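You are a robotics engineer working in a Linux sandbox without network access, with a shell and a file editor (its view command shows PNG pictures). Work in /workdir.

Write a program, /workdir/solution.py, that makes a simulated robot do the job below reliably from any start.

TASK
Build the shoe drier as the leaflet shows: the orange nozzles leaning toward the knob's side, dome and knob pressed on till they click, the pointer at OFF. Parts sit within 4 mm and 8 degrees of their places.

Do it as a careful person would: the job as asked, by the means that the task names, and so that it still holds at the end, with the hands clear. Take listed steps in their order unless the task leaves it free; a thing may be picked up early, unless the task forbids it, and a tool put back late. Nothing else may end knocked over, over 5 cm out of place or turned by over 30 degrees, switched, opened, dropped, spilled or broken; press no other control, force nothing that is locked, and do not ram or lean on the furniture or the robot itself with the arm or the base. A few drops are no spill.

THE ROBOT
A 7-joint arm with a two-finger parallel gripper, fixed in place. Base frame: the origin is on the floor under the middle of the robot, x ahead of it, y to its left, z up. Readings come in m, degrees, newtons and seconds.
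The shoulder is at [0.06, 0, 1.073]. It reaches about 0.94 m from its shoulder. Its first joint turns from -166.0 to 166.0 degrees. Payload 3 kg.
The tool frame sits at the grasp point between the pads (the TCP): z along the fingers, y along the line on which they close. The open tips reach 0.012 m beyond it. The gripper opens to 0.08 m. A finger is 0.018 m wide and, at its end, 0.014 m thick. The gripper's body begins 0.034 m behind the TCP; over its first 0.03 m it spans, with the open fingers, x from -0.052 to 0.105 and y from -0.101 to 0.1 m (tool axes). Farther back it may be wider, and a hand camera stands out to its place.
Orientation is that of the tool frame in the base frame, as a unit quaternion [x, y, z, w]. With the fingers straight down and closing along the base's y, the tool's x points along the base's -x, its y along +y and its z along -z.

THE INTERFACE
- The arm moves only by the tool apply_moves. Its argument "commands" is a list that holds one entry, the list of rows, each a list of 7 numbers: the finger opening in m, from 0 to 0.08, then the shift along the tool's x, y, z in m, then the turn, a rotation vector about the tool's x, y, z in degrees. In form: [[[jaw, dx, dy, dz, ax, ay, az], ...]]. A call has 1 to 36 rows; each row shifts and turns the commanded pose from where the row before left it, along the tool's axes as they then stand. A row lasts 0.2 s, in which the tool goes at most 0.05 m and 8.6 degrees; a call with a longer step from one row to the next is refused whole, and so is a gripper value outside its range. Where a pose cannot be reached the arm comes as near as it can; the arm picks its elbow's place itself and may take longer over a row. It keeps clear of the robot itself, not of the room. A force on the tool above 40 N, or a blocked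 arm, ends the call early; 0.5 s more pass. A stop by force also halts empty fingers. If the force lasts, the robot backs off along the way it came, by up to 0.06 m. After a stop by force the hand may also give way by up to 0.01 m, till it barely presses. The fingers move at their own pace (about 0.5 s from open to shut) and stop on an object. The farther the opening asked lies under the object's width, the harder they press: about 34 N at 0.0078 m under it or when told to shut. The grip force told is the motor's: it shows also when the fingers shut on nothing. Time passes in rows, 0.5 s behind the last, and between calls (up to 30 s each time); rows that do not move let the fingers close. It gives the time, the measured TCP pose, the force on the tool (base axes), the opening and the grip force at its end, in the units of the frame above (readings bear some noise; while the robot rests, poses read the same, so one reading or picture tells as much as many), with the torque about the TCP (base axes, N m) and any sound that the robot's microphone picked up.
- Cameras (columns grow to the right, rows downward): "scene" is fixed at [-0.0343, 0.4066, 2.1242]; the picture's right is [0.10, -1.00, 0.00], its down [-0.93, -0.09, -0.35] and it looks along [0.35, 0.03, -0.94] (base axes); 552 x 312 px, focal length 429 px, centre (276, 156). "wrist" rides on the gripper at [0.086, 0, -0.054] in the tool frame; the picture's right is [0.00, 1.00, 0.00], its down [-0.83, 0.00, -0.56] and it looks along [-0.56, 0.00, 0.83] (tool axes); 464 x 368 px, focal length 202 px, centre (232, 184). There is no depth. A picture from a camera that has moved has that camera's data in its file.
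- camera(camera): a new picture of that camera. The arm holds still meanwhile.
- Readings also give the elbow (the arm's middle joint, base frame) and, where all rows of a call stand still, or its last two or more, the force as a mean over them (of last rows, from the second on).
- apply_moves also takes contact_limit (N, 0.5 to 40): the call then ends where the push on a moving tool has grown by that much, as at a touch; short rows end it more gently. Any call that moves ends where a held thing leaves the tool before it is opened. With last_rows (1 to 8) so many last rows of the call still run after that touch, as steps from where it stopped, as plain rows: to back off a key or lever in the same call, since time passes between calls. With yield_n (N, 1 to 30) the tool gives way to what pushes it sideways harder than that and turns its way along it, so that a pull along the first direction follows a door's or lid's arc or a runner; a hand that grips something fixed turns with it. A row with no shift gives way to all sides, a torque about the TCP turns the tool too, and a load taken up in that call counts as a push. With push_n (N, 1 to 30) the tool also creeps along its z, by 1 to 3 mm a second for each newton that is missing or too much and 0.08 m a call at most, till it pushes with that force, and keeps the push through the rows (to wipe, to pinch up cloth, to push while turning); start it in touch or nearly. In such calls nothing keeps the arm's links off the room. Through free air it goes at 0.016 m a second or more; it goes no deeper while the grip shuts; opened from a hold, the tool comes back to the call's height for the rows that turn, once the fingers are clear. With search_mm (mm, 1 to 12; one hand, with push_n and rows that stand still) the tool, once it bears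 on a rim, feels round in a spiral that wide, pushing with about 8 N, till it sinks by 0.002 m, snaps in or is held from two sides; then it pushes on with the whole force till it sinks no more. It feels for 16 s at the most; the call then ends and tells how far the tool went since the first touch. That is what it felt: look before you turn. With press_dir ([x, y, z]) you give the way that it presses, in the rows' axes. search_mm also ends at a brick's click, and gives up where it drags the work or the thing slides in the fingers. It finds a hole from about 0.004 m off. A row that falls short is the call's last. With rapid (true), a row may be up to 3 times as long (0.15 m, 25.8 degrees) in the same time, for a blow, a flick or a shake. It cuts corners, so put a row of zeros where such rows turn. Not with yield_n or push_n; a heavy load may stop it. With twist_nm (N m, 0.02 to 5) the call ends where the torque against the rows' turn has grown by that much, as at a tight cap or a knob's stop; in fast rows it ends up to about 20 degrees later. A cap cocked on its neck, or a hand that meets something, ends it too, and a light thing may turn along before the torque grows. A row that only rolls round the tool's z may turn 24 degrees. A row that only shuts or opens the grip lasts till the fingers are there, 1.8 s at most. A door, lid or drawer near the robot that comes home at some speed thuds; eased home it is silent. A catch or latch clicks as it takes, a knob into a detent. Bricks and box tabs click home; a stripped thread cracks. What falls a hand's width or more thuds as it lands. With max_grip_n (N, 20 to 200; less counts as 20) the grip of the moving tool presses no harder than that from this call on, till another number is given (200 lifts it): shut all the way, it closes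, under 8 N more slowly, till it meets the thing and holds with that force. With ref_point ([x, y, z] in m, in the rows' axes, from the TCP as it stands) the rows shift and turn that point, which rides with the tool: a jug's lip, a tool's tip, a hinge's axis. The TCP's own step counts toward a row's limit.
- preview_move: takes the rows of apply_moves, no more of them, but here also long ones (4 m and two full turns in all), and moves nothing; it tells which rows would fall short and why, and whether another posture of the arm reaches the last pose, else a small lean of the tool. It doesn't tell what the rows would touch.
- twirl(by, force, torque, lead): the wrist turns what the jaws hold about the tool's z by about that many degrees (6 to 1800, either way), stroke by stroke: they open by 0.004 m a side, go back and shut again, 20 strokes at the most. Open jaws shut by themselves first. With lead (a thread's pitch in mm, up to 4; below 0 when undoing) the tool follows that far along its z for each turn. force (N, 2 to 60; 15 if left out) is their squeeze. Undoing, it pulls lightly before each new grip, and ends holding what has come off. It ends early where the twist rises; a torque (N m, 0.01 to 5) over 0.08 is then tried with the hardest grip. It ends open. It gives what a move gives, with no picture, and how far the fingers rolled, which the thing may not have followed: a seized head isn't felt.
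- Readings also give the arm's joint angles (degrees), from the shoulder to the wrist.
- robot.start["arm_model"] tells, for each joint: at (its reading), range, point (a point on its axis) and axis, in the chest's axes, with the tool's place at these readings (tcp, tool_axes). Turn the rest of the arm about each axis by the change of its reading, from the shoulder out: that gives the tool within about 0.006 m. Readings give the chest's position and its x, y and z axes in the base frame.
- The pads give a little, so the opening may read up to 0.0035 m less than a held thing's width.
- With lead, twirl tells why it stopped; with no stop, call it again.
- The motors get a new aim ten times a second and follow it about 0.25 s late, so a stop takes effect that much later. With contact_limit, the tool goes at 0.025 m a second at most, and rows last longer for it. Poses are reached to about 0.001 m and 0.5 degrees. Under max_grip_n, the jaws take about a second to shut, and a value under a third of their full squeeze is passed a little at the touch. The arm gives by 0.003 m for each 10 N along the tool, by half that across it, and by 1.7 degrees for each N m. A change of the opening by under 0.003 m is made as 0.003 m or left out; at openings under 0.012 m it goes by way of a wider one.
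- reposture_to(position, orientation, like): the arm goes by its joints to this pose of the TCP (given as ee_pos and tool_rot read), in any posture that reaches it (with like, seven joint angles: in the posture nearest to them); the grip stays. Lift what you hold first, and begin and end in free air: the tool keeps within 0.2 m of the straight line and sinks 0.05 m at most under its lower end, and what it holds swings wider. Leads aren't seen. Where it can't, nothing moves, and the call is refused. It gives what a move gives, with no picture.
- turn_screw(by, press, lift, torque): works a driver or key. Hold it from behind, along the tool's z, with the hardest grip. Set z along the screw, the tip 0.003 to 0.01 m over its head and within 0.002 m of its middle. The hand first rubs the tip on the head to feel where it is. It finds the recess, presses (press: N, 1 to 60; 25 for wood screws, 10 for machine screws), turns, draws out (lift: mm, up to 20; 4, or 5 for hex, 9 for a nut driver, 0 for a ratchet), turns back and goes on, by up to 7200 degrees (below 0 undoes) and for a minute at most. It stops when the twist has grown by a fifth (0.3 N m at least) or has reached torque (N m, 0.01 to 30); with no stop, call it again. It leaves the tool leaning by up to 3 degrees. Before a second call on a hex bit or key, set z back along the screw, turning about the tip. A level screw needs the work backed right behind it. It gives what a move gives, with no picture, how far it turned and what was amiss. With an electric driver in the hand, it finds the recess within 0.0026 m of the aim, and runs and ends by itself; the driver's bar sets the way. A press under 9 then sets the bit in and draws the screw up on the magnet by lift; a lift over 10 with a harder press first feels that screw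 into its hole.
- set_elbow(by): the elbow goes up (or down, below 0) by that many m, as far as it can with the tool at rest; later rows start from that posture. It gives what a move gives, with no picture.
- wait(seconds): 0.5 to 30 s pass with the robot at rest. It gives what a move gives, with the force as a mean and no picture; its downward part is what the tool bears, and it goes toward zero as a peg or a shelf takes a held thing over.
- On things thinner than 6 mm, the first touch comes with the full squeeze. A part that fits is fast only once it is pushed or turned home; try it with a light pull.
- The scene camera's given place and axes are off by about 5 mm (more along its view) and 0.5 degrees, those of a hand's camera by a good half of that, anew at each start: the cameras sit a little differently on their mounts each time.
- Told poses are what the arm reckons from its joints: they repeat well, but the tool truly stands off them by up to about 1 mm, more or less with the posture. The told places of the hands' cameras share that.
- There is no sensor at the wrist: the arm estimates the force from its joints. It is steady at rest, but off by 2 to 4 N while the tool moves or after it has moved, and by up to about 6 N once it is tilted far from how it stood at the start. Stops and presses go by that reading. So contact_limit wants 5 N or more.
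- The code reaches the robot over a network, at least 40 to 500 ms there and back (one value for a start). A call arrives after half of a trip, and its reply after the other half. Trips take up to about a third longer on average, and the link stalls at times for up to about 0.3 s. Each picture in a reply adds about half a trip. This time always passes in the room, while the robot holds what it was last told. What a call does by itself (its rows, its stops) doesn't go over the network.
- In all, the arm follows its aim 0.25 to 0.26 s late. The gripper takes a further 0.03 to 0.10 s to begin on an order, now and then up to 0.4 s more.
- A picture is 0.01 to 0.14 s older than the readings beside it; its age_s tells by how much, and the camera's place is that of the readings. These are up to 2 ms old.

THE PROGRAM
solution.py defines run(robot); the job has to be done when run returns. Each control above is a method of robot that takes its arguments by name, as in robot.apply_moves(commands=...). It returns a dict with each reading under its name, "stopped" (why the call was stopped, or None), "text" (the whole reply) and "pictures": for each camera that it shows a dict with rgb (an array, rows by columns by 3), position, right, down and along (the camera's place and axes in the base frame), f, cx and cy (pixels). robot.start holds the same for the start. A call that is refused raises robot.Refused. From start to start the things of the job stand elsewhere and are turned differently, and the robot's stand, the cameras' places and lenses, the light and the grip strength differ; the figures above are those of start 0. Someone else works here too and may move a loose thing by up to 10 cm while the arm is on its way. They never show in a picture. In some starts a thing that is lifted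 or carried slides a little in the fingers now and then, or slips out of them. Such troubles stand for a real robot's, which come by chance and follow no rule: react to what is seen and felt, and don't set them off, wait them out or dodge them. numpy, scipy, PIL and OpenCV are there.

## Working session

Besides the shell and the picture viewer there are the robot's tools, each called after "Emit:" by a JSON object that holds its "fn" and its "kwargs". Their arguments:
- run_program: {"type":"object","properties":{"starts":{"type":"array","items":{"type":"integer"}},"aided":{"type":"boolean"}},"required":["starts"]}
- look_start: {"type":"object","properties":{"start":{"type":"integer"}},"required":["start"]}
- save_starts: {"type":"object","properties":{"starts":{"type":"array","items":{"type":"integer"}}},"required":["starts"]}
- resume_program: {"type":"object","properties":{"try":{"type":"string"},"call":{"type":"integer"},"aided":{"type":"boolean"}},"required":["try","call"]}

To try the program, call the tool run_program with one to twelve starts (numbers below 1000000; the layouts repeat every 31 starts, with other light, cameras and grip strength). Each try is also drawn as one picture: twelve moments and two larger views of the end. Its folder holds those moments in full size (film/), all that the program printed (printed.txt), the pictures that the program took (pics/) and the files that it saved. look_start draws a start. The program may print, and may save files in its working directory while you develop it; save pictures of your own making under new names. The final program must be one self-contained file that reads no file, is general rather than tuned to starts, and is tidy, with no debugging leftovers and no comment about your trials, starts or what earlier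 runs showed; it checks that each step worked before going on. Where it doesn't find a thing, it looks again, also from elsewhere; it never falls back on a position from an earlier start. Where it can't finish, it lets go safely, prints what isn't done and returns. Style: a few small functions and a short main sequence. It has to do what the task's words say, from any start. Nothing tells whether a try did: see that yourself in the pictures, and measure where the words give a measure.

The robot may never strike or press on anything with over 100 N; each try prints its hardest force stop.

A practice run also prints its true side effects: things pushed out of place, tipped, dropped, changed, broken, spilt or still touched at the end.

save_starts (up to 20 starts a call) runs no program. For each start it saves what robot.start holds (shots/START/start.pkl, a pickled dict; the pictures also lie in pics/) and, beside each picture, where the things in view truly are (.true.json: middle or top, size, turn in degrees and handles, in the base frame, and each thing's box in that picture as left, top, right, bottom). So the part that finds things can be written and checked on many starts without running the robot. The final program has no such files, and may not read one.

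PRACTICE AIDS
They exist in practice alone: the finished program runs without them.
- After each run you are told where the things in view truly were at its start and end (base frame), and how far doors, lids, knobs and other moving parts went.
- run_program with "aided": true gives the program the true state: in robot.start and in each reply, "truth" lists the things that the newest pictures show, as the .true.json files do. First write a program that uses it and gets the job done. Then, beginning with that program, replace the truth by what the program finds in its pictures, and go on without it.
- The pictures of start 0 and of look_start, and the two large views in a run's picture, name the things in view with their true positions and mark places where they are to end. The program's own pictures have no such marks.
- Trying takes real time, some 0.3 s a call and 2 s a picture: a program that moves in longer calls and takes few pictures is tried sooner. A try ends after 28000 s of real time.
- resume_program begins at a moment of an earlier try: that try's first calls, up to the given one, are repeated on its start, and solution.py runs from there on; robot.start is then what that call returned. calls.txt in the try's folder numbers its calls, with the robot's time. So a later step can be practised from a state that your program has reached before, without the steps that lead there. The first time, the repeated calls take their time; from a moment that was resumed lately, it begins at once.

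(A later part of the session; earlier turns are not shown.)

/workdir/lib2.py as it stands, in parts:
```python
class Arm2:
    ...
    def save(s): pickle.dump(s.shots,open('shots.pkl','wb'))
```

Emit:
{"fn": "run_program", "kwargs": {"starts": [144,145,146,178,148,180,150,182,152,184,154,155], "aided": false}}

```text
start 144: the program ran to its end; ended at 541 s after 350 calls; force stops 0; side effects: none; picture: runs/043_start144/film.png
truly, at the start (base frame, m): drier base middle [0.503, 0.441, 0.779], turned 37.0 degrees; cedar plug middle [0.35, 0.308, 0.755], turned 121.0 degrees; drip collar middle [0.338, 0.566, 0.751], turned -154.0 degrees; long air duct middle [0.333, 0.736, 0.82], turned -4.0 degrees; shoe nozzle middle [0.567, 0.128, 0.771], turned 144.0 degrees; short air duct middle [0.641, 0.195, 0.79], turned -61.0 degrees; glove nozzle middle [0.531, 0.222, 0.775], turned -2.0 degrees; drip collar middle [0.16, 0.762, 0.751], turned 89.0 degrees; long air duct middle [0.471, 0.696, 0.82], turned -45.0 degrees; shoe nozzle middle [0.702, 0.105, 0.771], turned 72.0 degrees; short air duct middle [0.747, 0.217, 0.79], turned -17.0 degrees; glove nozzle middle [0.627, 0.047, 0.775], turned 112.0 degrees; vent dome middle [0.255, 0.429, 0.758], turned 150.0 degrees; timer knob middle [0.424, 0.209, 0.75], turned 19.0 degrees
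truly, at the end (base frame, m): drier base middle [0.503, 0.441, 0.779], turned 37.0 degrees; drip collar middle [0.53, 0.505, 0.806], turned -143.0 degrees; long air duct middle [0.434, 0.432, 0.875], turned 38.0 degrees; shoe nozzle middle [0.442, 0.423, 0.964], turned 38.0 degrees; short air duct middle [0.441, 0.325, 0.845], turned -143.0 degrees; glove nozzle middle [0.632, 0.47, 0.912], turned 36.0 degrees; drip collar middle [0.434, 0.432, 0.806], turned 38.0 degrees; long air duct middle [0.53, 0.505, 0.875], turned -143.0 degrees; shoe nozzle middle [0.537, 0.495, 0.964], turned 37.0 degrees; short air duct middle [0.632, 0.47, 0.845], turned 36.0 degrees; glove nozzle middle [0.441, 0.325, 0.912], turned 38.0 degrees; vent dome middle [0.498, 0.372, 0.814], turned -24.0 degrees; timer knob middle [0.57, 0.427, 0.807], turned 37.0 degrees
The shoe drier is built.

start 145: the program ran to its end; ended at 683 s after 366 calls; force stops 0; side effects: none; picture: runs/043_start145/film.png
truly, at the start (base frame, m): drier base middle [0.456, 0.431, 0.779], turned -142.0 degrees; cedar plug middle [0.221, 0.328, 0.755], turned 15.0 degrees; drip collar middle [0.259, 0.607, 0.751], turned 63.0 degrees; long air duct middle [0.051, 0.646, 0.82], turned -160.0 degrees; shoe nozzle middle [0.647, 0.307, 0.771], turned 125.0 degrees; short air duct middle [0.7, 0.246, 0.79], turned -64.0 degrees; glove nozzle middle [0.532, 0.194, 0.775], turned 67.0 degrees; drip collar middle [0.228, 0.456, 0.751], turned 38.0 degrees; long air duct middle [0.349, 0.707, 0.82], turned -53.0 degrees; shoe nozzle middle [0.678, 0.083, 0.771], turned 149.0 degrees; short air duct middle [0.745, 0.303, 0.79], turned -72.0 degrees; glove nozzle middle [0.666,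 0.213, 0.775], turned 149.0 degrees; vent dome middle [0.362, 0.235, 0.758], turned -34.0 degrees; timer knob middle [0.446, 0.219, 0.75], turned 140.0 degrees
truly, at the end (base frame, m): drier base middle [0.456, 0.431, 0.779], turned -142.0 degrees; drip collar middle [0.524, 0.442, 0.806], turned -141.0 degrees; long air duct middle [0.43, 0.367, 0.875], turned 39.0 degrees; shoe nozzle middle [0.423, 0.376, 0.964], turned -143.0 degrees; short air duct middle [0.328, 0.399, 0.845], turned 38.0 degrees; glove nozzle middle [0.327, 0.4, 0.912], turned -142.0 degrees; drip collar middle [0.43, 0.367, 0.806], turned -142.0 degrees; long air duct middle [0.524, 0.442, 0.875], turned 39.0 degrees; shoe nozzle middle [0.516, 0.451, 0.964], turned -140.0 degrees; short air duct middle [0.515, 0.548, 0.845], turned 38.0 degrees; glove nozzle middle [0.515, 0.549, 0.912], turned -141.0 degrees; vent dome middle [0.459, 0.5, 0.814], turned 92.0 degrees; timer knob middle [0.388, 0.444, 0.807], turned -143.0 degrees
The shoe drier is built.

start 146: the program ran to its end; ended at 698 s after 352 calls; force stops 0; side effects: none; picture: runs/043_start146/film.png
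truly, at the start (base frame, m): drier base middle [0.535, 0.398, 0.779], turned -138.0 degrees; cedar plug middle [0.269, 0.396, 0.755], turned -76.0 degrees; drip collar middle [0.42, 0.566, 0.751], turned -131.0 degrees; long air duct middle [0.427, 0.738, 0.82], turned -72.0 degrees; shoe nozzle middle [0.674, 0.207, 0.771], turned -75.0 degrees; short air duct middle [0.778, 0.354, 0.79], turned -66.0 degrees; glove nozzle middle [0.635, 0.125, 0.775], turned -109.0 degrees; drip collar middle [0.144, 0.724, 0.751], turned 26.0 degrees; long air duct middle [0.293, 0.652, 0.82], turned -123.0 degrees; shoe nozzle middle [0.781, 0.114, 0.771], turned -61.0 degrees; short air duct middle [0.742, 0.264, 0.79], turned -81.0 degrees; glove nozzle middle [0.543, 0.103, 0.775], turned -92.0 degrees; vent dome middle [0.34, 0.474, 0.758], turned 7.0 degrees; timer knob middle [0.39, 0.257, 0.75], turned 175.0 degrees
truly, at the end (base frame, m): drier base middle [0.535, 0.398, 0.779], turned -138.0 degrees; drip collar middle [0.603, 0.413, 0.806], turned -137.0 degrees; long air duct middle [0.514, 0.333, 0.875], turned 42.0 degrees; shoe nozzle middle [0.506, 0.342, 0.964], turned -138.0 degrees; glove nozzle middle [0.409, 0.359, 0.912], turned 43.0 degrees; drip collar middle [0.514, 0.333, 0.806], turned -137.0 degrees; long air duct middle [0.603, 0.413, 0.875], turned 42.0 degrees; shoe nozzle middle [0.595, 0.422, 0.964], turned -138.0 degrees; short air duct middle [0.588, 0.52, 0.845], turned 42.0 degrees; glove nozzle middle [0.588, 0.52, 0.912], turned 42.0 degrees; vent dome middle [0.534, 0.467, 0.814], turned -128.0 degrees; timer knob middle [0.467, 0.407, 0.807], turned -138.0 degrees
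The shoe drier is built.

start 178: the program ran to its end; ended at 1002 s after 457 calls; force stops 0; side effects: none; picture: runs/043_start178/film.png
truly, at the start (base frame, m): drier base middle [0.63, 0.491, 0.779], turned 133.0 degrees; cedar plug middle [0.402, 0.749, 0.755], turned -87.0 degrees; drip collar middle [0.23, 0.526, 0.751], turned -27.0 degrees; long air duct middle [0.352, 0.797, 0.82], turned -29.0 degrees; shoe nozzle middle [0.594, 0.326, 0.771], turned -149.0 degrees; short air duct middle [0.776, 0.318, 0.79], turned -61.0 degrees; glove nozzle middle [0.565, 0.141, 0.775], turned 119.0 degrees; drip collar middle [0.254, 0.706, 0.751], turned 153.0 degrees; long air duct middle [0.478, 0.326, 0.82], turned -59.0 degrees; shoe nozzle middle [0.701, 0.25, 0.771], turned -124.0 degrees; short air duct middle [0.771, 0.206, 0.79], turned -29.0 degrees; glove nozzle middle [0.666, 0.17, 0.775], turned 74.0 degrees; vent dome middle [0.333, 0.376, 0.758], turned -25.0 degrees; timer knob middle [0.512, 0.364, 0.75], turned -40.0 degrees
truly, at the end (base frame, m): drier base middle [0.63, 0.491, 0.779], turned 133.0 degrees; drip collar middle [0.646, 0.424, 0.806], turned -47.0 degrees; long air duct middle [0.565, 0.512, 0.875], turned -48.0 degrees; shoe nozzle middle [0.655, 0.432, 0.964], turned 134.0 degrees; short air duct middle [0.752, 0.44, 0.845], turned -47.0 degrees; glove nozzle middle [0.752, 0.44, 0.912], turned -48.0 degrees; drip collar middle [0.565, 0.513, 0.806], turned 132.0 degrees; long air duct middle [0.646, 0.424, 0.875], turned -47.0 degrees; shoe nozzle middle [0.573, 0.52, 0.964], turned 132.0 degrees; short air duct middle [0.59, 0.616, 0.845], turned 133.0 degrees; glove nozzle middle [0.589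, 0.616, 0.912], turned 133.0 degrees; vent dome middle [0.699, 0.493, 0.814], turned 31.0 degrees; timer knob middle [0.638, 0.56, 0.807], turned 133.0 degrees
Trouble: the short duct slipped out of the fingers
The shoe drier is built.

start 148: the program ran to its end; ended at 639 s after 392 calls; force stops 0; side effects: none; picture: runs/043_start148/film.png
truly, at the start (base frame, m): drier base middle [0.551, 0.399, 0.779], turned -47.0 degrees; cedar plug middle [0.374, 0.516, 0.755], turned -50.0 degrees; drip collar middle [0.416, 0.775, 0.751], turned 77.0 degrees; long air duct middle [0.223, 0.488, 0.82], turned 130.0 degrees; shoe nozzle middle [0.712, 0.232, 0.771], turned 129.0 degrees; short air duct middle [0.778, 0.34, 0.79], turned -62.0 degrees; glove nozzle middle [0.679, 0.082, 0.775], turned 22.0 degrees; drip collar middle [0.256, 0.662, 0.751], turned -29.0 degrees; long air duct middle [0.631, 0.536, 0.82], turned -12.0 degrees; shoe nozzle middle [0.811, 0.143, 0.771], turned -77.0 degrees; short air duct middle [0.813, 0.288, 0.79], turned -43.0 degrees; glove nozzle middle [0.842, 0.026, 0.775], turned 104.0 degrees; vent dome middle [0.307, 0.46, 0.758], turned 86.0 degrees; timer knob middle [0.598, 0.146, 0.75], turned -2.0 degrees
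truly, at the end (base frame, m): drier base middle [0.551, 0.398, 0.779], turned -47.0 degrees; drip collar middle [0.617, 0.378, 0.806], turned 134.0 degrees; long air duct middle [0.535, 0.466, 0.875], turned -46.0 degrees; shoe nozzle middle [0.526, 0.457, 0.964], turned -47.0 degrees; short air duct middle [0.429, 0.448, 0.845], turned 133.0 degrees; glove nozzle middle [0.429, 0.448, 0.912], turned -47.0 degrees; drip collar middle [0.534, 0.465, 0.806], turned -47.0 degrees; long air duct middle [0.617, 0.378, 0.875], turned -47.0 degrees; shoe nozzle middle [0.608, 0.37, 0.964], turned -47.0 degrees; short air duct middle [0.593, 0.273, 0.845], turned 134.0 degrees; glove nozzle middle [0.593, 0.273, 0.912], turned -46.0 degrees; vent dome middle [0.482, 0.396, 0.814], turned 15.0 degrees; timer knob middle [0.543, 0.33, 0.807], turned -46.0 degrees
Trouble: the glove nozzle slipped out of the fingers
The shoe drier is built.

start 180: the program ran to its end; ended at 622 s after 365 calls; force stops 0; side effects: none; picture: runs/043_start180/film.png
truly, at the start (base frame, m): drier base middle [0.469, 0.466, 0.779], turned 123.0 degrees; cedar plug middle [0.235, 0.614, 0.755], turned 146.0 degrees; drip collar middle [0.281, 0.791, 0.751], turned -27.0 degrees; long air duct middle [0.444, 0.809, 0.82], turned 44.0 degrees; shoe nozzle middle [0.629, 0.267, 0.771], turned -127.0 degrees; short air duct middle [0.698, 0.384, 0.79], turned -33.0 degrees; glove nozzle middle [0.415, 0.207, 0.775], turned -71.0 degrees; drip collar middle [0.135, 0.694, 0.751], turned -164.0 degrees; long air duct middle [0.154, 0.542, 0.82], turned -98.0 degrees; shoe nozzle middle [0.657, 0.152, 0.771], turned 48.0 degrees; short air duct middle [0.755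, 0.231, 0.79], turned -42.0 degrees; glove nozzle middle [0.513, 0.207, 0.775], turned -168.0 degrees; vent dome middle [0.213, 0.487, 0.758], turned -33.0 degrees; timer knob middle [0.342, 0.309, 0.75], turned -74.0 degrees
truly, at the end (base frame, m): drier base middle [0.469, 0.465, 0.779], turned 123.0 degrees; drip collar middle [0.407, 0.497, 0.806], turned -57.0 degrees; long air duct middle [0.473, 0.396, 0.875], turned 123.0 degrees; shoe nozzle middle [0.483, 0.403, 0.964], turned 123.0 degrees; short air duct middle [0.449, 0.596, 0.845], turned -56.0 degrees; glove nozzle middle [0.449, 0.596, 0.912], turned -56.0 degrees; drip collar middle [0.473, 0.397, 0.806], turned 123.0 degrees; long air duct middle [0.407, 0.497, 0.875], turned -57.0 degrees; shoe nozzle middle [0.417, 0.504, 0.964], turned 123.0 degrees; short air duct middle [0.58, 0.395, 0.845], turned -57.0 degrees; glove nozzle middle [0.58, 0.395, 0.912], turned -57.0 degrees; vent dome middle [0.537, 0.456, 0.814], turned 92.0 degrees; timer knob middle [0.487, 0.532, 0.807], turned 123.0 degrees
The shoe drier is built.

start 150: the program ran to its end; ended at 630 s after 365 calls; force stops 0; side effects: none; picture: runs/043_start150/film.png
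truly, at the start (base frame, m): drier base middle [0.451, 0.408, 0.779], turned -45.0 degrees; cedar plug middle [0.279, 0.393, 0.755], turned -11.0 degrees; drip collar middle [0.148, 0.622, 0.751], turned -82.0 degrees; long air duct middle [0.648, 0.424, 0.82], turned -28.0 degrees; shoe nozzle middle [0.642, 0.245, 0.771], turned -131.0 degrees; short air duct middle [0.654, 0.299, 0.79], turned -31.0 degrees; glove nozzle middle [0.479, 0.165, 0.775], turned 143.0 degrees; drip collar middle [0.247, 0.524, 0.751], turned -150.0 degrees; long air duct middle [0.373, 0.635, 0.82], turned 11.0 degrees; shoe nozzle middle [0.631, 0.103, 0.771], turned 57.0 degrees; short air duct middle [0.632, 0.186, 0.79], turned -13.0 degrees; glove nozzle middle [0.583, 0.164, 0.775], turned -40.0 degrees; vent dome middle [0.114, 0.486, 0.758], turned 48.0 degrees; timer knob middle [0.35, 0.277, 0.75], turned 93.0 degrees
truly, at the end (base frame, m): drier base middle [0.45, 0.407, 0.779], turned -45.0 degrees; drip collar middle [0.431, 0.474, 0.806], turned -45.0 degrees; long air duct middle [0.432, 0.474, 0.875], turned -45.0 degrees; shoe nozzle middle [0.508, 0.38, 0.964], turned -45.0 degrees; short air duct middle [0.496, 0.283, 0.845], turned -45.0 degrees; glove nozzle middle [0.496, 0.284, 0.912], turned -45.0 degrees; drip collar middle [0.517, 0.389, 0.806], turned 134.0 degrees; long air duct middle [0.517, 0.389, 0.875], turned -45.0 degrees; shoe nozzle middle [0.424, 0.465, 0.964], turned -45.0 degrees; glove nozzle middle [0.326, 0.453, 0.912], turned 135.0 degrees; vent dome middle [0.381, 0.402, 0.814], turned 158.0 degrees; timer knob middle [0.445, 0.339, 0.807], turned -45.0 degrees
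The shoe drier is built.

start 182: the program ran to its end; ended at 665 s after 369 calls; force stops 0; side effects: none; picture: runs/043_start182/film.png
truly, at the start (base frame, m): drier base middle [0.561, 0.381, 0.779], turned -44.0 degrees; cedar plug middle [0.529, 0.165, 0.755], turned -124.0 degrees; drip collar middle [0.407, 0.552, 0.751], turned -117.0 degrees; long air duct middle [0.698, 0.49, 0.82], turned 25.0 degrees; shoe nozzle middle [0.683, 0.228, 0.771], turned -66.0 degrees; short air duct middle [0.778, 0.254, 0.79], turned -58.0 degrees; glove nozzle middle [0.638, 0.164, 0.775], turned -19.0 degrees; drip collar middle [0.31, 0.72, 0.751], turned 137.0 degrees; long air duct middle [0.422, 0.715, 0.82], turned -120.0 degrees; shoe nozzle middle [0.788, 0.179, 0.771], turned 119.0 degrees; short air duct middle [0.896, 0.317, 0.79], turned -41.0 degrees; glove nozzle middle [0.68, 0.054, 0.775], turned 139.0 degrees; vent dome middle [0.309, 0.47, 0.758], turned -125.0 degrees; timer knob middle [0.412, 0.339, 0.75], turned 55.0 degrees
truly, at the end (base frame, m): drier base middle [0.56, 0.381, 0.779], turned -44.0 degrees; drip collar middle [0.541, 0.447, 0.806], turned -44.0 degrees; long air duct middle [0.627, 0.363, 0.875], turned 136.0 degrees; shoe nozzle middle [0.619, 0.355, 0.964], turned -44.0 degrees; short air duct middle [0.608, 0.258, 0.845], turned -44.0 degrees; glove nozzle middle [0.436, 0.424, 0.912], turned -44.0 degrees; drip collar middle [0.627, 0.364, 0.806], turned 136.0 degrees; long air duct middle [0.541, 0.447, 0.875], turned -44.0 degrees; shoe nozzle middle [0.532, 0.438, 0.964], turned -45.0 degrees; short air duct middle [0.436, 0.425, 0.845], turned -44.0 degrees; glove nozzle middle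 [0.608, 0.258, 0.912], turned -43.0 degrees; vent dome middle [0.492, 0.374, 0.814], turned -21.0 degrees; timer knob middle [0.557, 0.312, 0.807], turned -47.0 degrees
The shoe drier is built.

start 152: the program ran to its end; ended at 628 s after 348 calls; force stops 0; side effects: none; picture: runs/043_start152/film.png
truly, at the start (base frame, m): drier base middle [0.667, -0.131, 0.779], turned -1.0 degrees; cedar plug middle [0.519, 0.099, 0.755], turned 149.0 degrees; drip collar middle [0.68, 0.152, 0.751], turned -121.0 degrees; long air duct middle [0.471, 0.19, 0.82], turned 0.0 degrees; shoe nozzle middle [0.491, -0.287, 0.771], turned -28.0 degrees; short air duct middle [0.75, -0.313, 0.79], turned -100.0 degrees; glove nozzle middle [0.444, -0.39, 0.775], turned 84.0 degrees; drip collar middle [0.558, 0.359, 0.751], turned -129.0 degrees; long air duct middle [0.884, 0.167, 0.82], turned 122.0 degrees; shoe nozzle middle [0.534, -0.377, 0.771], turned 77.0 degrees; short air duct middle [0.793, -0.346, 0.79], turned -118.0 degrees; glove nozzle middle [0.487, -0.476, 0.775], turned -43.0 degrees; vent dome middle [0.537, 0.008, 0.758], turned -95.0 degrees; timer knob middle [0.427, -0.153, 0.75], turned -66.0 degrees
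truly, at the end (base frame, m): drier base middle [0.667, -0.13, 0.779], turned -1.0 degrees; drip collar middle [0.608, -0.096, 0.806], turned -1.0 degrees; long air duct middle [0.608, -0.096, 0.875], turned 1.0 degrees; shoe nozzle middle [0.728, -0.109, 0.964], turned 0.0 degrees; glove nozzle middle [0.547, -0.184, 0.912], turned -1.0 degrees; drip collar middle [0.728, -0.097, 0.806], turned 0.0 degrees; long air duct middle [0.728, -0.097, 0.875], turned 180.0 degrees; shoe nozzle middle [0.608, -0.108, 0.964], turned 1.0 degrees; short air duct middle [0.787, -0.187, 0.845], turned 0.0 degrees; glove nozzle middle [0.787, -0.187, 0.912], turned 179.0 degrees; vent dome middle [0.622, -0.182, 0.814], turned -39.0 degrees; timer knob middle [0.712, -0.183, 0.807], turned -1.0 degrees
The shoe drier is built.

start 184: the program ran to its end; ended at 643 s after 371 calls; force stops 0; side effects: none; picture: runs/043_start184/film.png
truly, at the start (base frame, m): drier base middle [0.457, 0.477, 0.779], turned -39.0 degrees; cedar plug middle [0.557, 0.635, 0.755], turned 99.0 degrees; drip collar middle [0.215, 0.586, 0.751], turned 9.0 degrees; long air duct middle [0.501, 0.683, 0.82], turned -180.0 degrees; shoe nozzle middle [0.655, 0.269, 0.771], turned 172.0 degrees; short air duct middle [0.766, 0.386, 0.79], turned -23.0 degrees; glove nozzle middle [0.611, 0.205, 0.775], turned 166.0 degrees; drip collar middle [0.09, 0.693, 0.751], turned -108.0 degrees; long air duct middle [0.453, 0.831, 0.82], turned 169.0 degrees; shoe nozzle middle [0.682, 0.091, 0.771], turned 106.0 degrees; short air duct middle [0.769, 0.264, 0.79], turned -85.0 degrees; glove nozzle middle [0.552, 0.097, 0.775], turned 170.0 degrees; vent dome middle [0.368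, 0.341, 0.758], turned -121.0 degrees; timer knob middle [0.483, 0.235, 0.75], turned 14.0 degrees
truly, at the end (base frame, m): drier base middle [0.456, 0.475, 0.779], turned -39.0 degrees; drip collar middle [0.524, 0.465, 0.806], turned -39.0 degrees; long air duct middle [0.524, 0.464, 0.875], turned 140.0 degrees; shoe nozzle middle [0.516, 0.455, 0.964], turned -41.0 degrees; short air duct middle [0.515, 0.357, 0.845], turned 142.0 degrees; glove nozzle middle [0.328, 0.508, 0.912], turned 140.0 degrees; drip collar middle [0.431, 0.54, 0.806], turned 141.0 degrees; long air duct middle [0.43, 0.539, 0.875], turned -39.0 degrees; shoe nozzle middle [0.422, 0.53, 0.964], turned -39.0 degrees; glove nozzle middle [0.515, 0.358, 0.912], turned 140.0 degrees; vent dome middle [0.388, 0.463, 0.814], turned 169.0 degrees; timer knob middle [0.458, 0.407, 0.807], turned -37.0 degrees
The shoe drier is built.

start 154: the program ran to its end; ended at 748 s after 404 calls; force stops 0; side effects: none; picture: runs/043_start154/film.png
truly, at the start (base frame, m): drier base middle [0.371, 0.349, 0.779], turned -47.0 degrees; cedar plug middle [0.199, 0.545, 0.755], turned -128.0 degrees; drip collar middle [0.594, 0.479, 0.751], turned -126.0 degrees; long air duct middle [0.41, 0.648, 0.82], turned -50.0 degrees; shoe nozzle middle [0.585, 0.195, 0.771], turned 36.0 degrees; short air duct middle [0.644, 0.397, 0.79], turned -42.0 degrees; glove nozzle middle [0.487, 0.141, 0.775], turned 98.0 degrees; drip collar middle [0.217, 0.728, 0.751], turned 142.0 degrees; long air duct middle [0.146, 0.582, 0.82], turned 145.0 degrees; shoe nozzle middle [0.644, 0.135, 0.771], turned -122.0 degrees; short air duct middle [0.647, 0.218, 0.79], turned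 -30.0 degrees; glove nozzle middle [0.547, 0.043, 0.775], turned 121.0 degrees; vent dome middle [0.159, 0.458, 0.758], turned 173.0 degrees; timer knob middle [0.427, 0.096, 0.75], turned -6.0 degrees
truly, at the end (base frame, m): drier base middle [0.371, 0.348, 0.779], turned -47.0 degrees; drip collar middle [0.437, 0.327, 0.806], turned 133.0 degrees; long air duct middle [0.354, 0.415, 0.875], turned 133.0 degrees; shoe nozzle middle [0.429, 0.319, 0.964], turned -47.0 degrees; short air duct middle [0.412, 0.223, 0.845], turned 134.0 degrees; glove nozzle middle [0.412, 0.223, 0.912], turned -46.0 degrees; drip collar middle [0.355, 0.416, 0.806], turned -46.0 degrees; long air duct middle [0.437, 0.327, 0.875], turned -47.0 degrees; shoe nozzle middle [0.346, 0.407, 0.964], turned -48.0 degrees; short air duct middle [0.249, 0.398, 0.845], turned -46.0 degrees; glove nozzle middle [0.249, 0.398, 0.912], turned 133.0 degrees; vent dome middle [0.302, 0.346, 0.814], turned 23.0 degrees; timer knob middle [0.363, 0.28, 0.807], turned -47.0 degrees
Trouble: the collar slipped out of the fingers
The shoe drier is built.

start 155: the program ran to its end; ended at 780 s after 394 calls; force stops 0; side effects: none; picture: runs/043_start155/film.png
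truly, at the start (base frame, m): drier base middle [0.561, 0.499, 0.779], turned -134.0 degrees; cedar plug middle [0.579, 0.34, 0.755], turned 134.0 degrees; drip collar middle [0.307, 0.573, 0.751], turned -167.0 degrees; long air duct middle [0.381, 0.301, 0.82], turned 48.0 degrees; shoe nozzle middle [0.702, 0.281, 0.771], turned -8.0 degrees; short air duct middle [0.63, 0.304, 0.79], turned -33.0 degrees; glove nozzle middle [0.465, 0.292, 0.775], turned -15.0 degrees; drip collar middle [0.265, 0.762, 0.751], turned 132.0 degrees; long air duct middle [0.095, 0.718, 0.82], turned -72.0 degrees; shoe nozzle middle [0.635, 0.157, 0.771], turned 100.0 degrees; short air duct middle [0.775, 0.472, 0.79], turned -47.0 degrees; glove nozzle middle [0.7, 0.106, 0.775], turned 24.0 degrees; vent dome middle [0.198, 0.488, 0.758], turned 150.0 degrees; timer knob middle [0.596, 0.257, 0.75], turned -137.0 degrees
truly, at the end (base frame, m): drier base middle [0.561, 0.499, 0.779], turned -134.0 degrees; drip collar middle [0.627, 0.518, 0.806], turned 45.0 degrees; long air duct middle [0.543, 0.433, 0.875], turned -135.0 degrees; shoe nozzle middle [0.535, 0.441, 0.964], turned -136.0 degrees; short air duct middle [0.438, 0.452, 0.845], turned 45.0 degrees; glove nozzle middle [0.605, 0.623, 0.912], turned -134.0 degrees; drip collar middle [0.543, 0.432, 0.806], turned -134.0 degrees; long air duct middle [0.627, 0.518, 0.875], turned 44.0 degrees; shoe nozzle middle [0.619, 0.527, 0.964], turned -136.0 degrees; short air duct middle [0.605, 0.623, 0.845], turned -134.0 degrees; glove nozzle middle [0.438, 0.453, 0.912], turned -135.0 degrees; vent dome middle [0.555, 0.568, 0.814], turned 166.0 degrees; timer knob middle [0.492, 0.503, 0.807], turned -134.0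 degrees
The shoe drier is built.
```

```bash
cd /workdir && md5sum solution.py && wc -l solution.py && ls runs | tail -15 && ls runs/043_start154 && grep -n -i -E "truth|open\(|pickle|imwrite|\.save\(" solution.py | head; for s in 144 145 146 178 148 180 150 182 152 184 154 155; do echo "== $s"; tail -8 runs/043_start$s/printed.txt; done
```

```text
5505c55360229747b274754c7f3f7386  solution.py
1695 solution.py
041_start143
042_start132
042_start141
043_start144
043_start145
043_start146
043_start148
043_start150
043_start152
043_start154
043_start155
043_start178
043_start180
043_start182
043_start184
calls.txt
film
film.png
pics
printed.txt
solution.py
== 144
The shoe drier is built.
== 145
The shoe drier is built.
== 146
The shoe drier is built.
== 178
Trouble: the short duct slipped out of the fingers
The shoe drier is built.
== 148
Trouble: the glove nozzle slipped out of the fingers
The shoe drier is built.
== 180
The shoe drier is built.
== 150
The shoe drier is built.
== 182
The shoe drier is built.
== 152
The shoe drier is built.
== 184
The shoe drier is built.
== 154
Trouble: the collar slipped out of the fingers
The shoe drier is built.
== 155
The shoe drier is built.
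```

View /workdir/runs/043_start154/film.png

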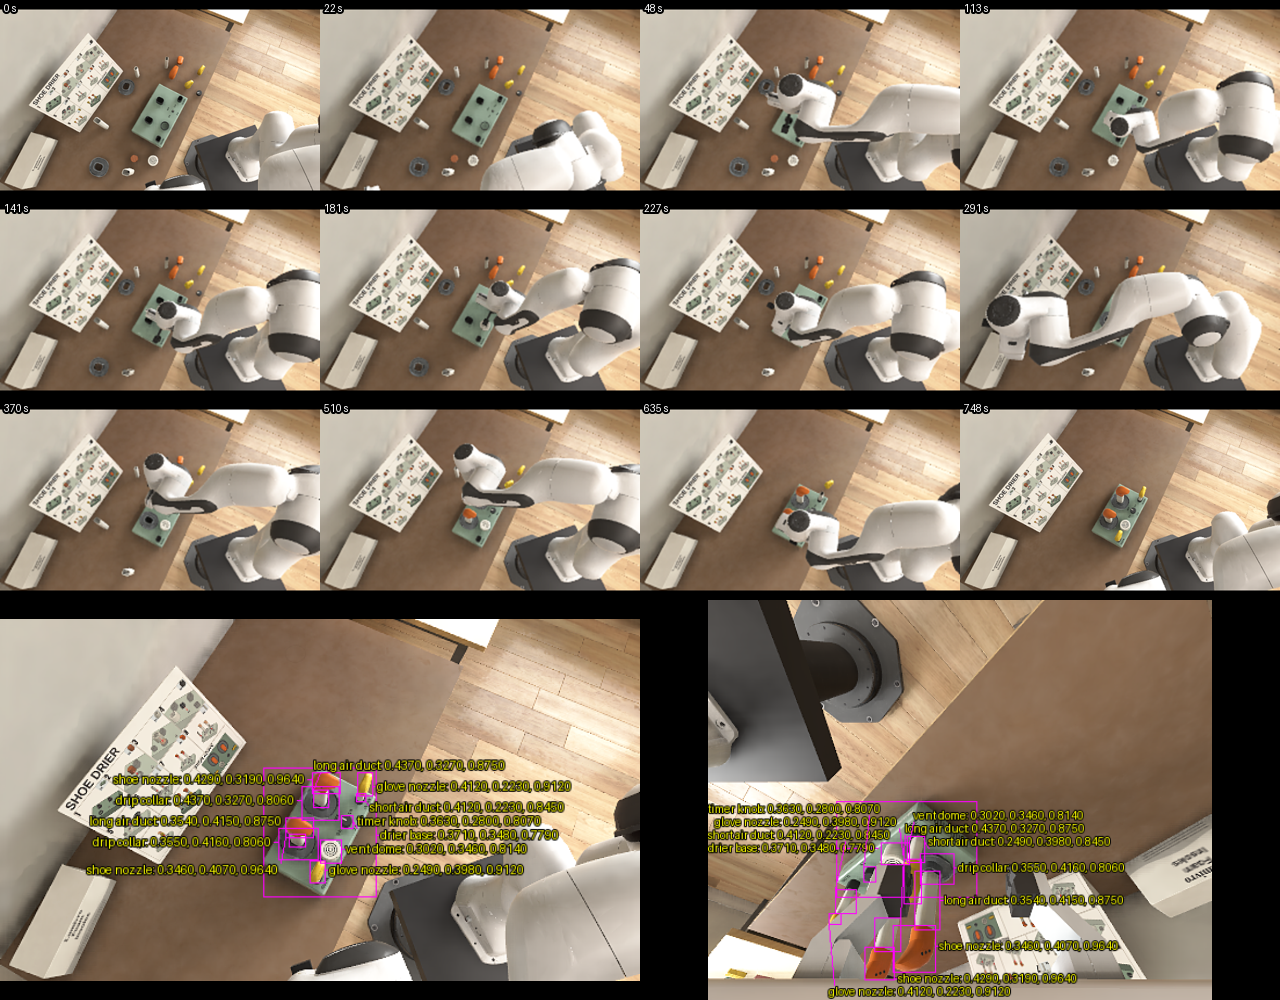

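```bash
cd /workdir && ls runs/043_start154/film && for s in 144 145 146 178 148 180 150 182 152 184 154 155; do cmp -s solution.py runs/043_start$s/solution.py && echo "$s same" || echo "$s DIFFERENT"; done
python - <<'E'
import glob
from PIL import Image, ImageDraw
S=[144,145,146,178,148,180,150,182,152,184,154,155]
ims=[]
for s in S:
    fs=sorted(glob.glob(f'runs/043_start{s}/film/*.png')+glob.glob(f'runs/043_start{s}/film/*.jpg'))
    fs=[f for f in fs if 'wrist' not in f]
    im=Image.open(fs[-1]).convert('RGB'); print(s,fs[-1],im.size)
    im=im.resize((600,int(600*im.size[1]/im.size[0])))
    ImageDraw.Draw(im).text((4,4),str(s),fill=(255,0,0))
    ims.append(im)
w,h=ims[0].size
M=Image.new('RGB',(3*w,4*h))
for i,im in enumerate(ims): M.paste(im,((i%3)*w,(i//3)*h))
M.save('/workdir/ends_043.png')
E
```

```text
00_0s.png
01_22s.png
02_48s.png
03_113s.png
04_141s.png
05_181s.png
06_227s.png
07_291s.png
08_370s.png
09_510s.png
10_635s.png
11_748s.png
144 same
145 same
146 same
178 same
148 same
180 same
150 same
182 same
152 same
184 same
154 same
155 same
144 runs/043_start144/film/11_541s.png (640, 400)
145 runs/043_start145/film/11_683s.png (640, 400)
146 runs/043_start146/film/11_698s.png (640, 400)
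178 runs/043_start178/film/11_1002s.png (640, 400)
148 runs/043_start148/film/11_639s.png (640, 400)
180 runs/043_start180/film/11_622s.png (640, 400)
150 runs/043_start150/film/11_630s.png (640, 400)
182 runs/043_start182/film/11_665s.png (640, 400)
152 runs/043_start152/film/11_628s.png (640, 400)
184 runs/043_start184/film/11_643s.png (640, 400)
154 runs/043_start154/film/11_748s.png (640, 400)
155 runs/043_start155/film/11_780s.png (640, 400)
```

View /workdir/ends_043.png

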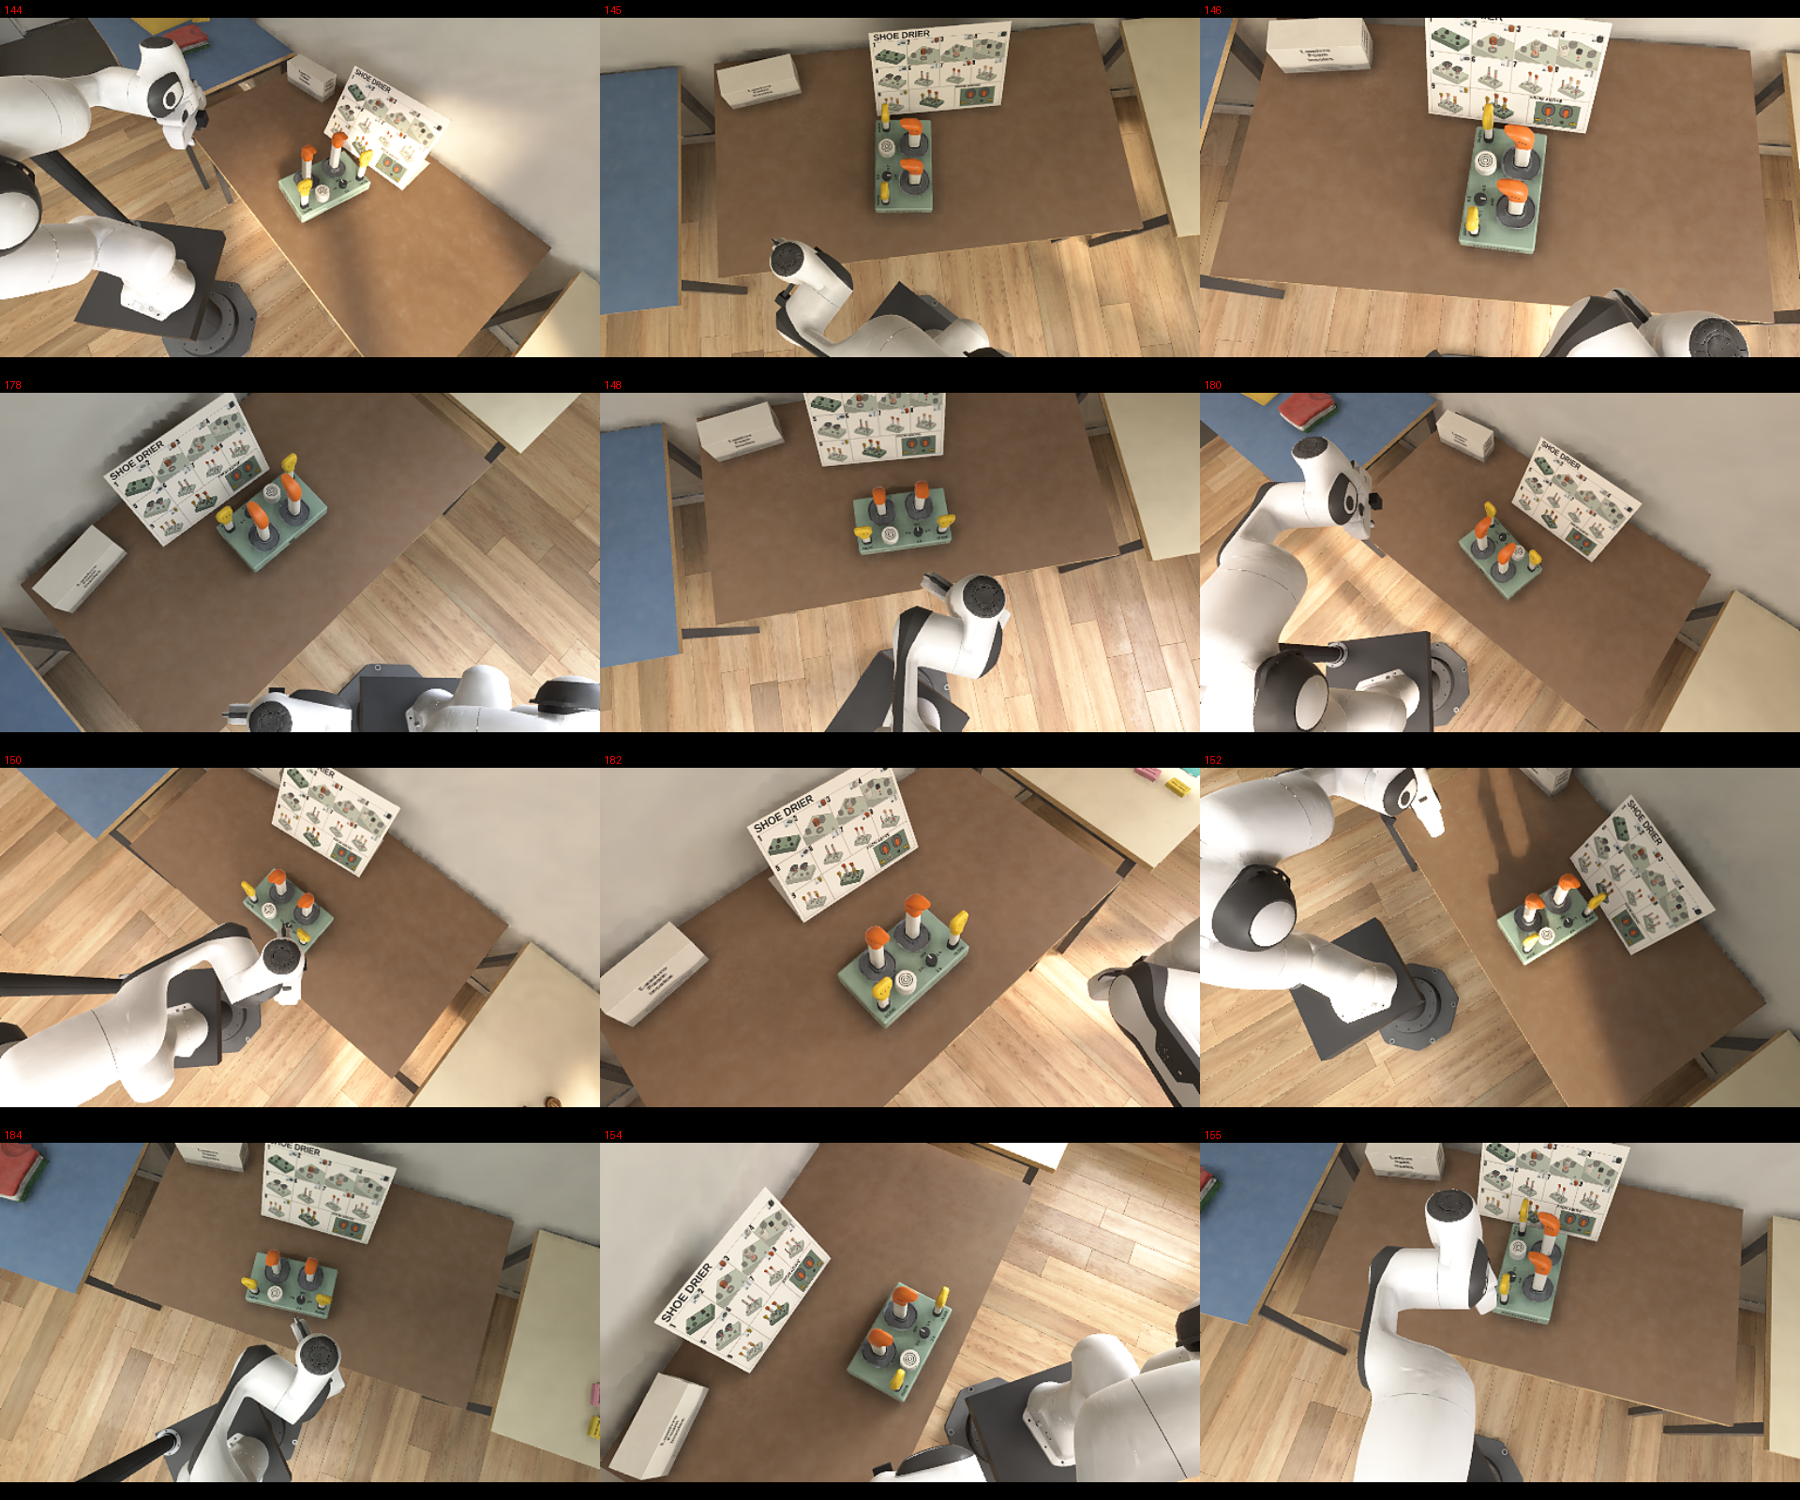

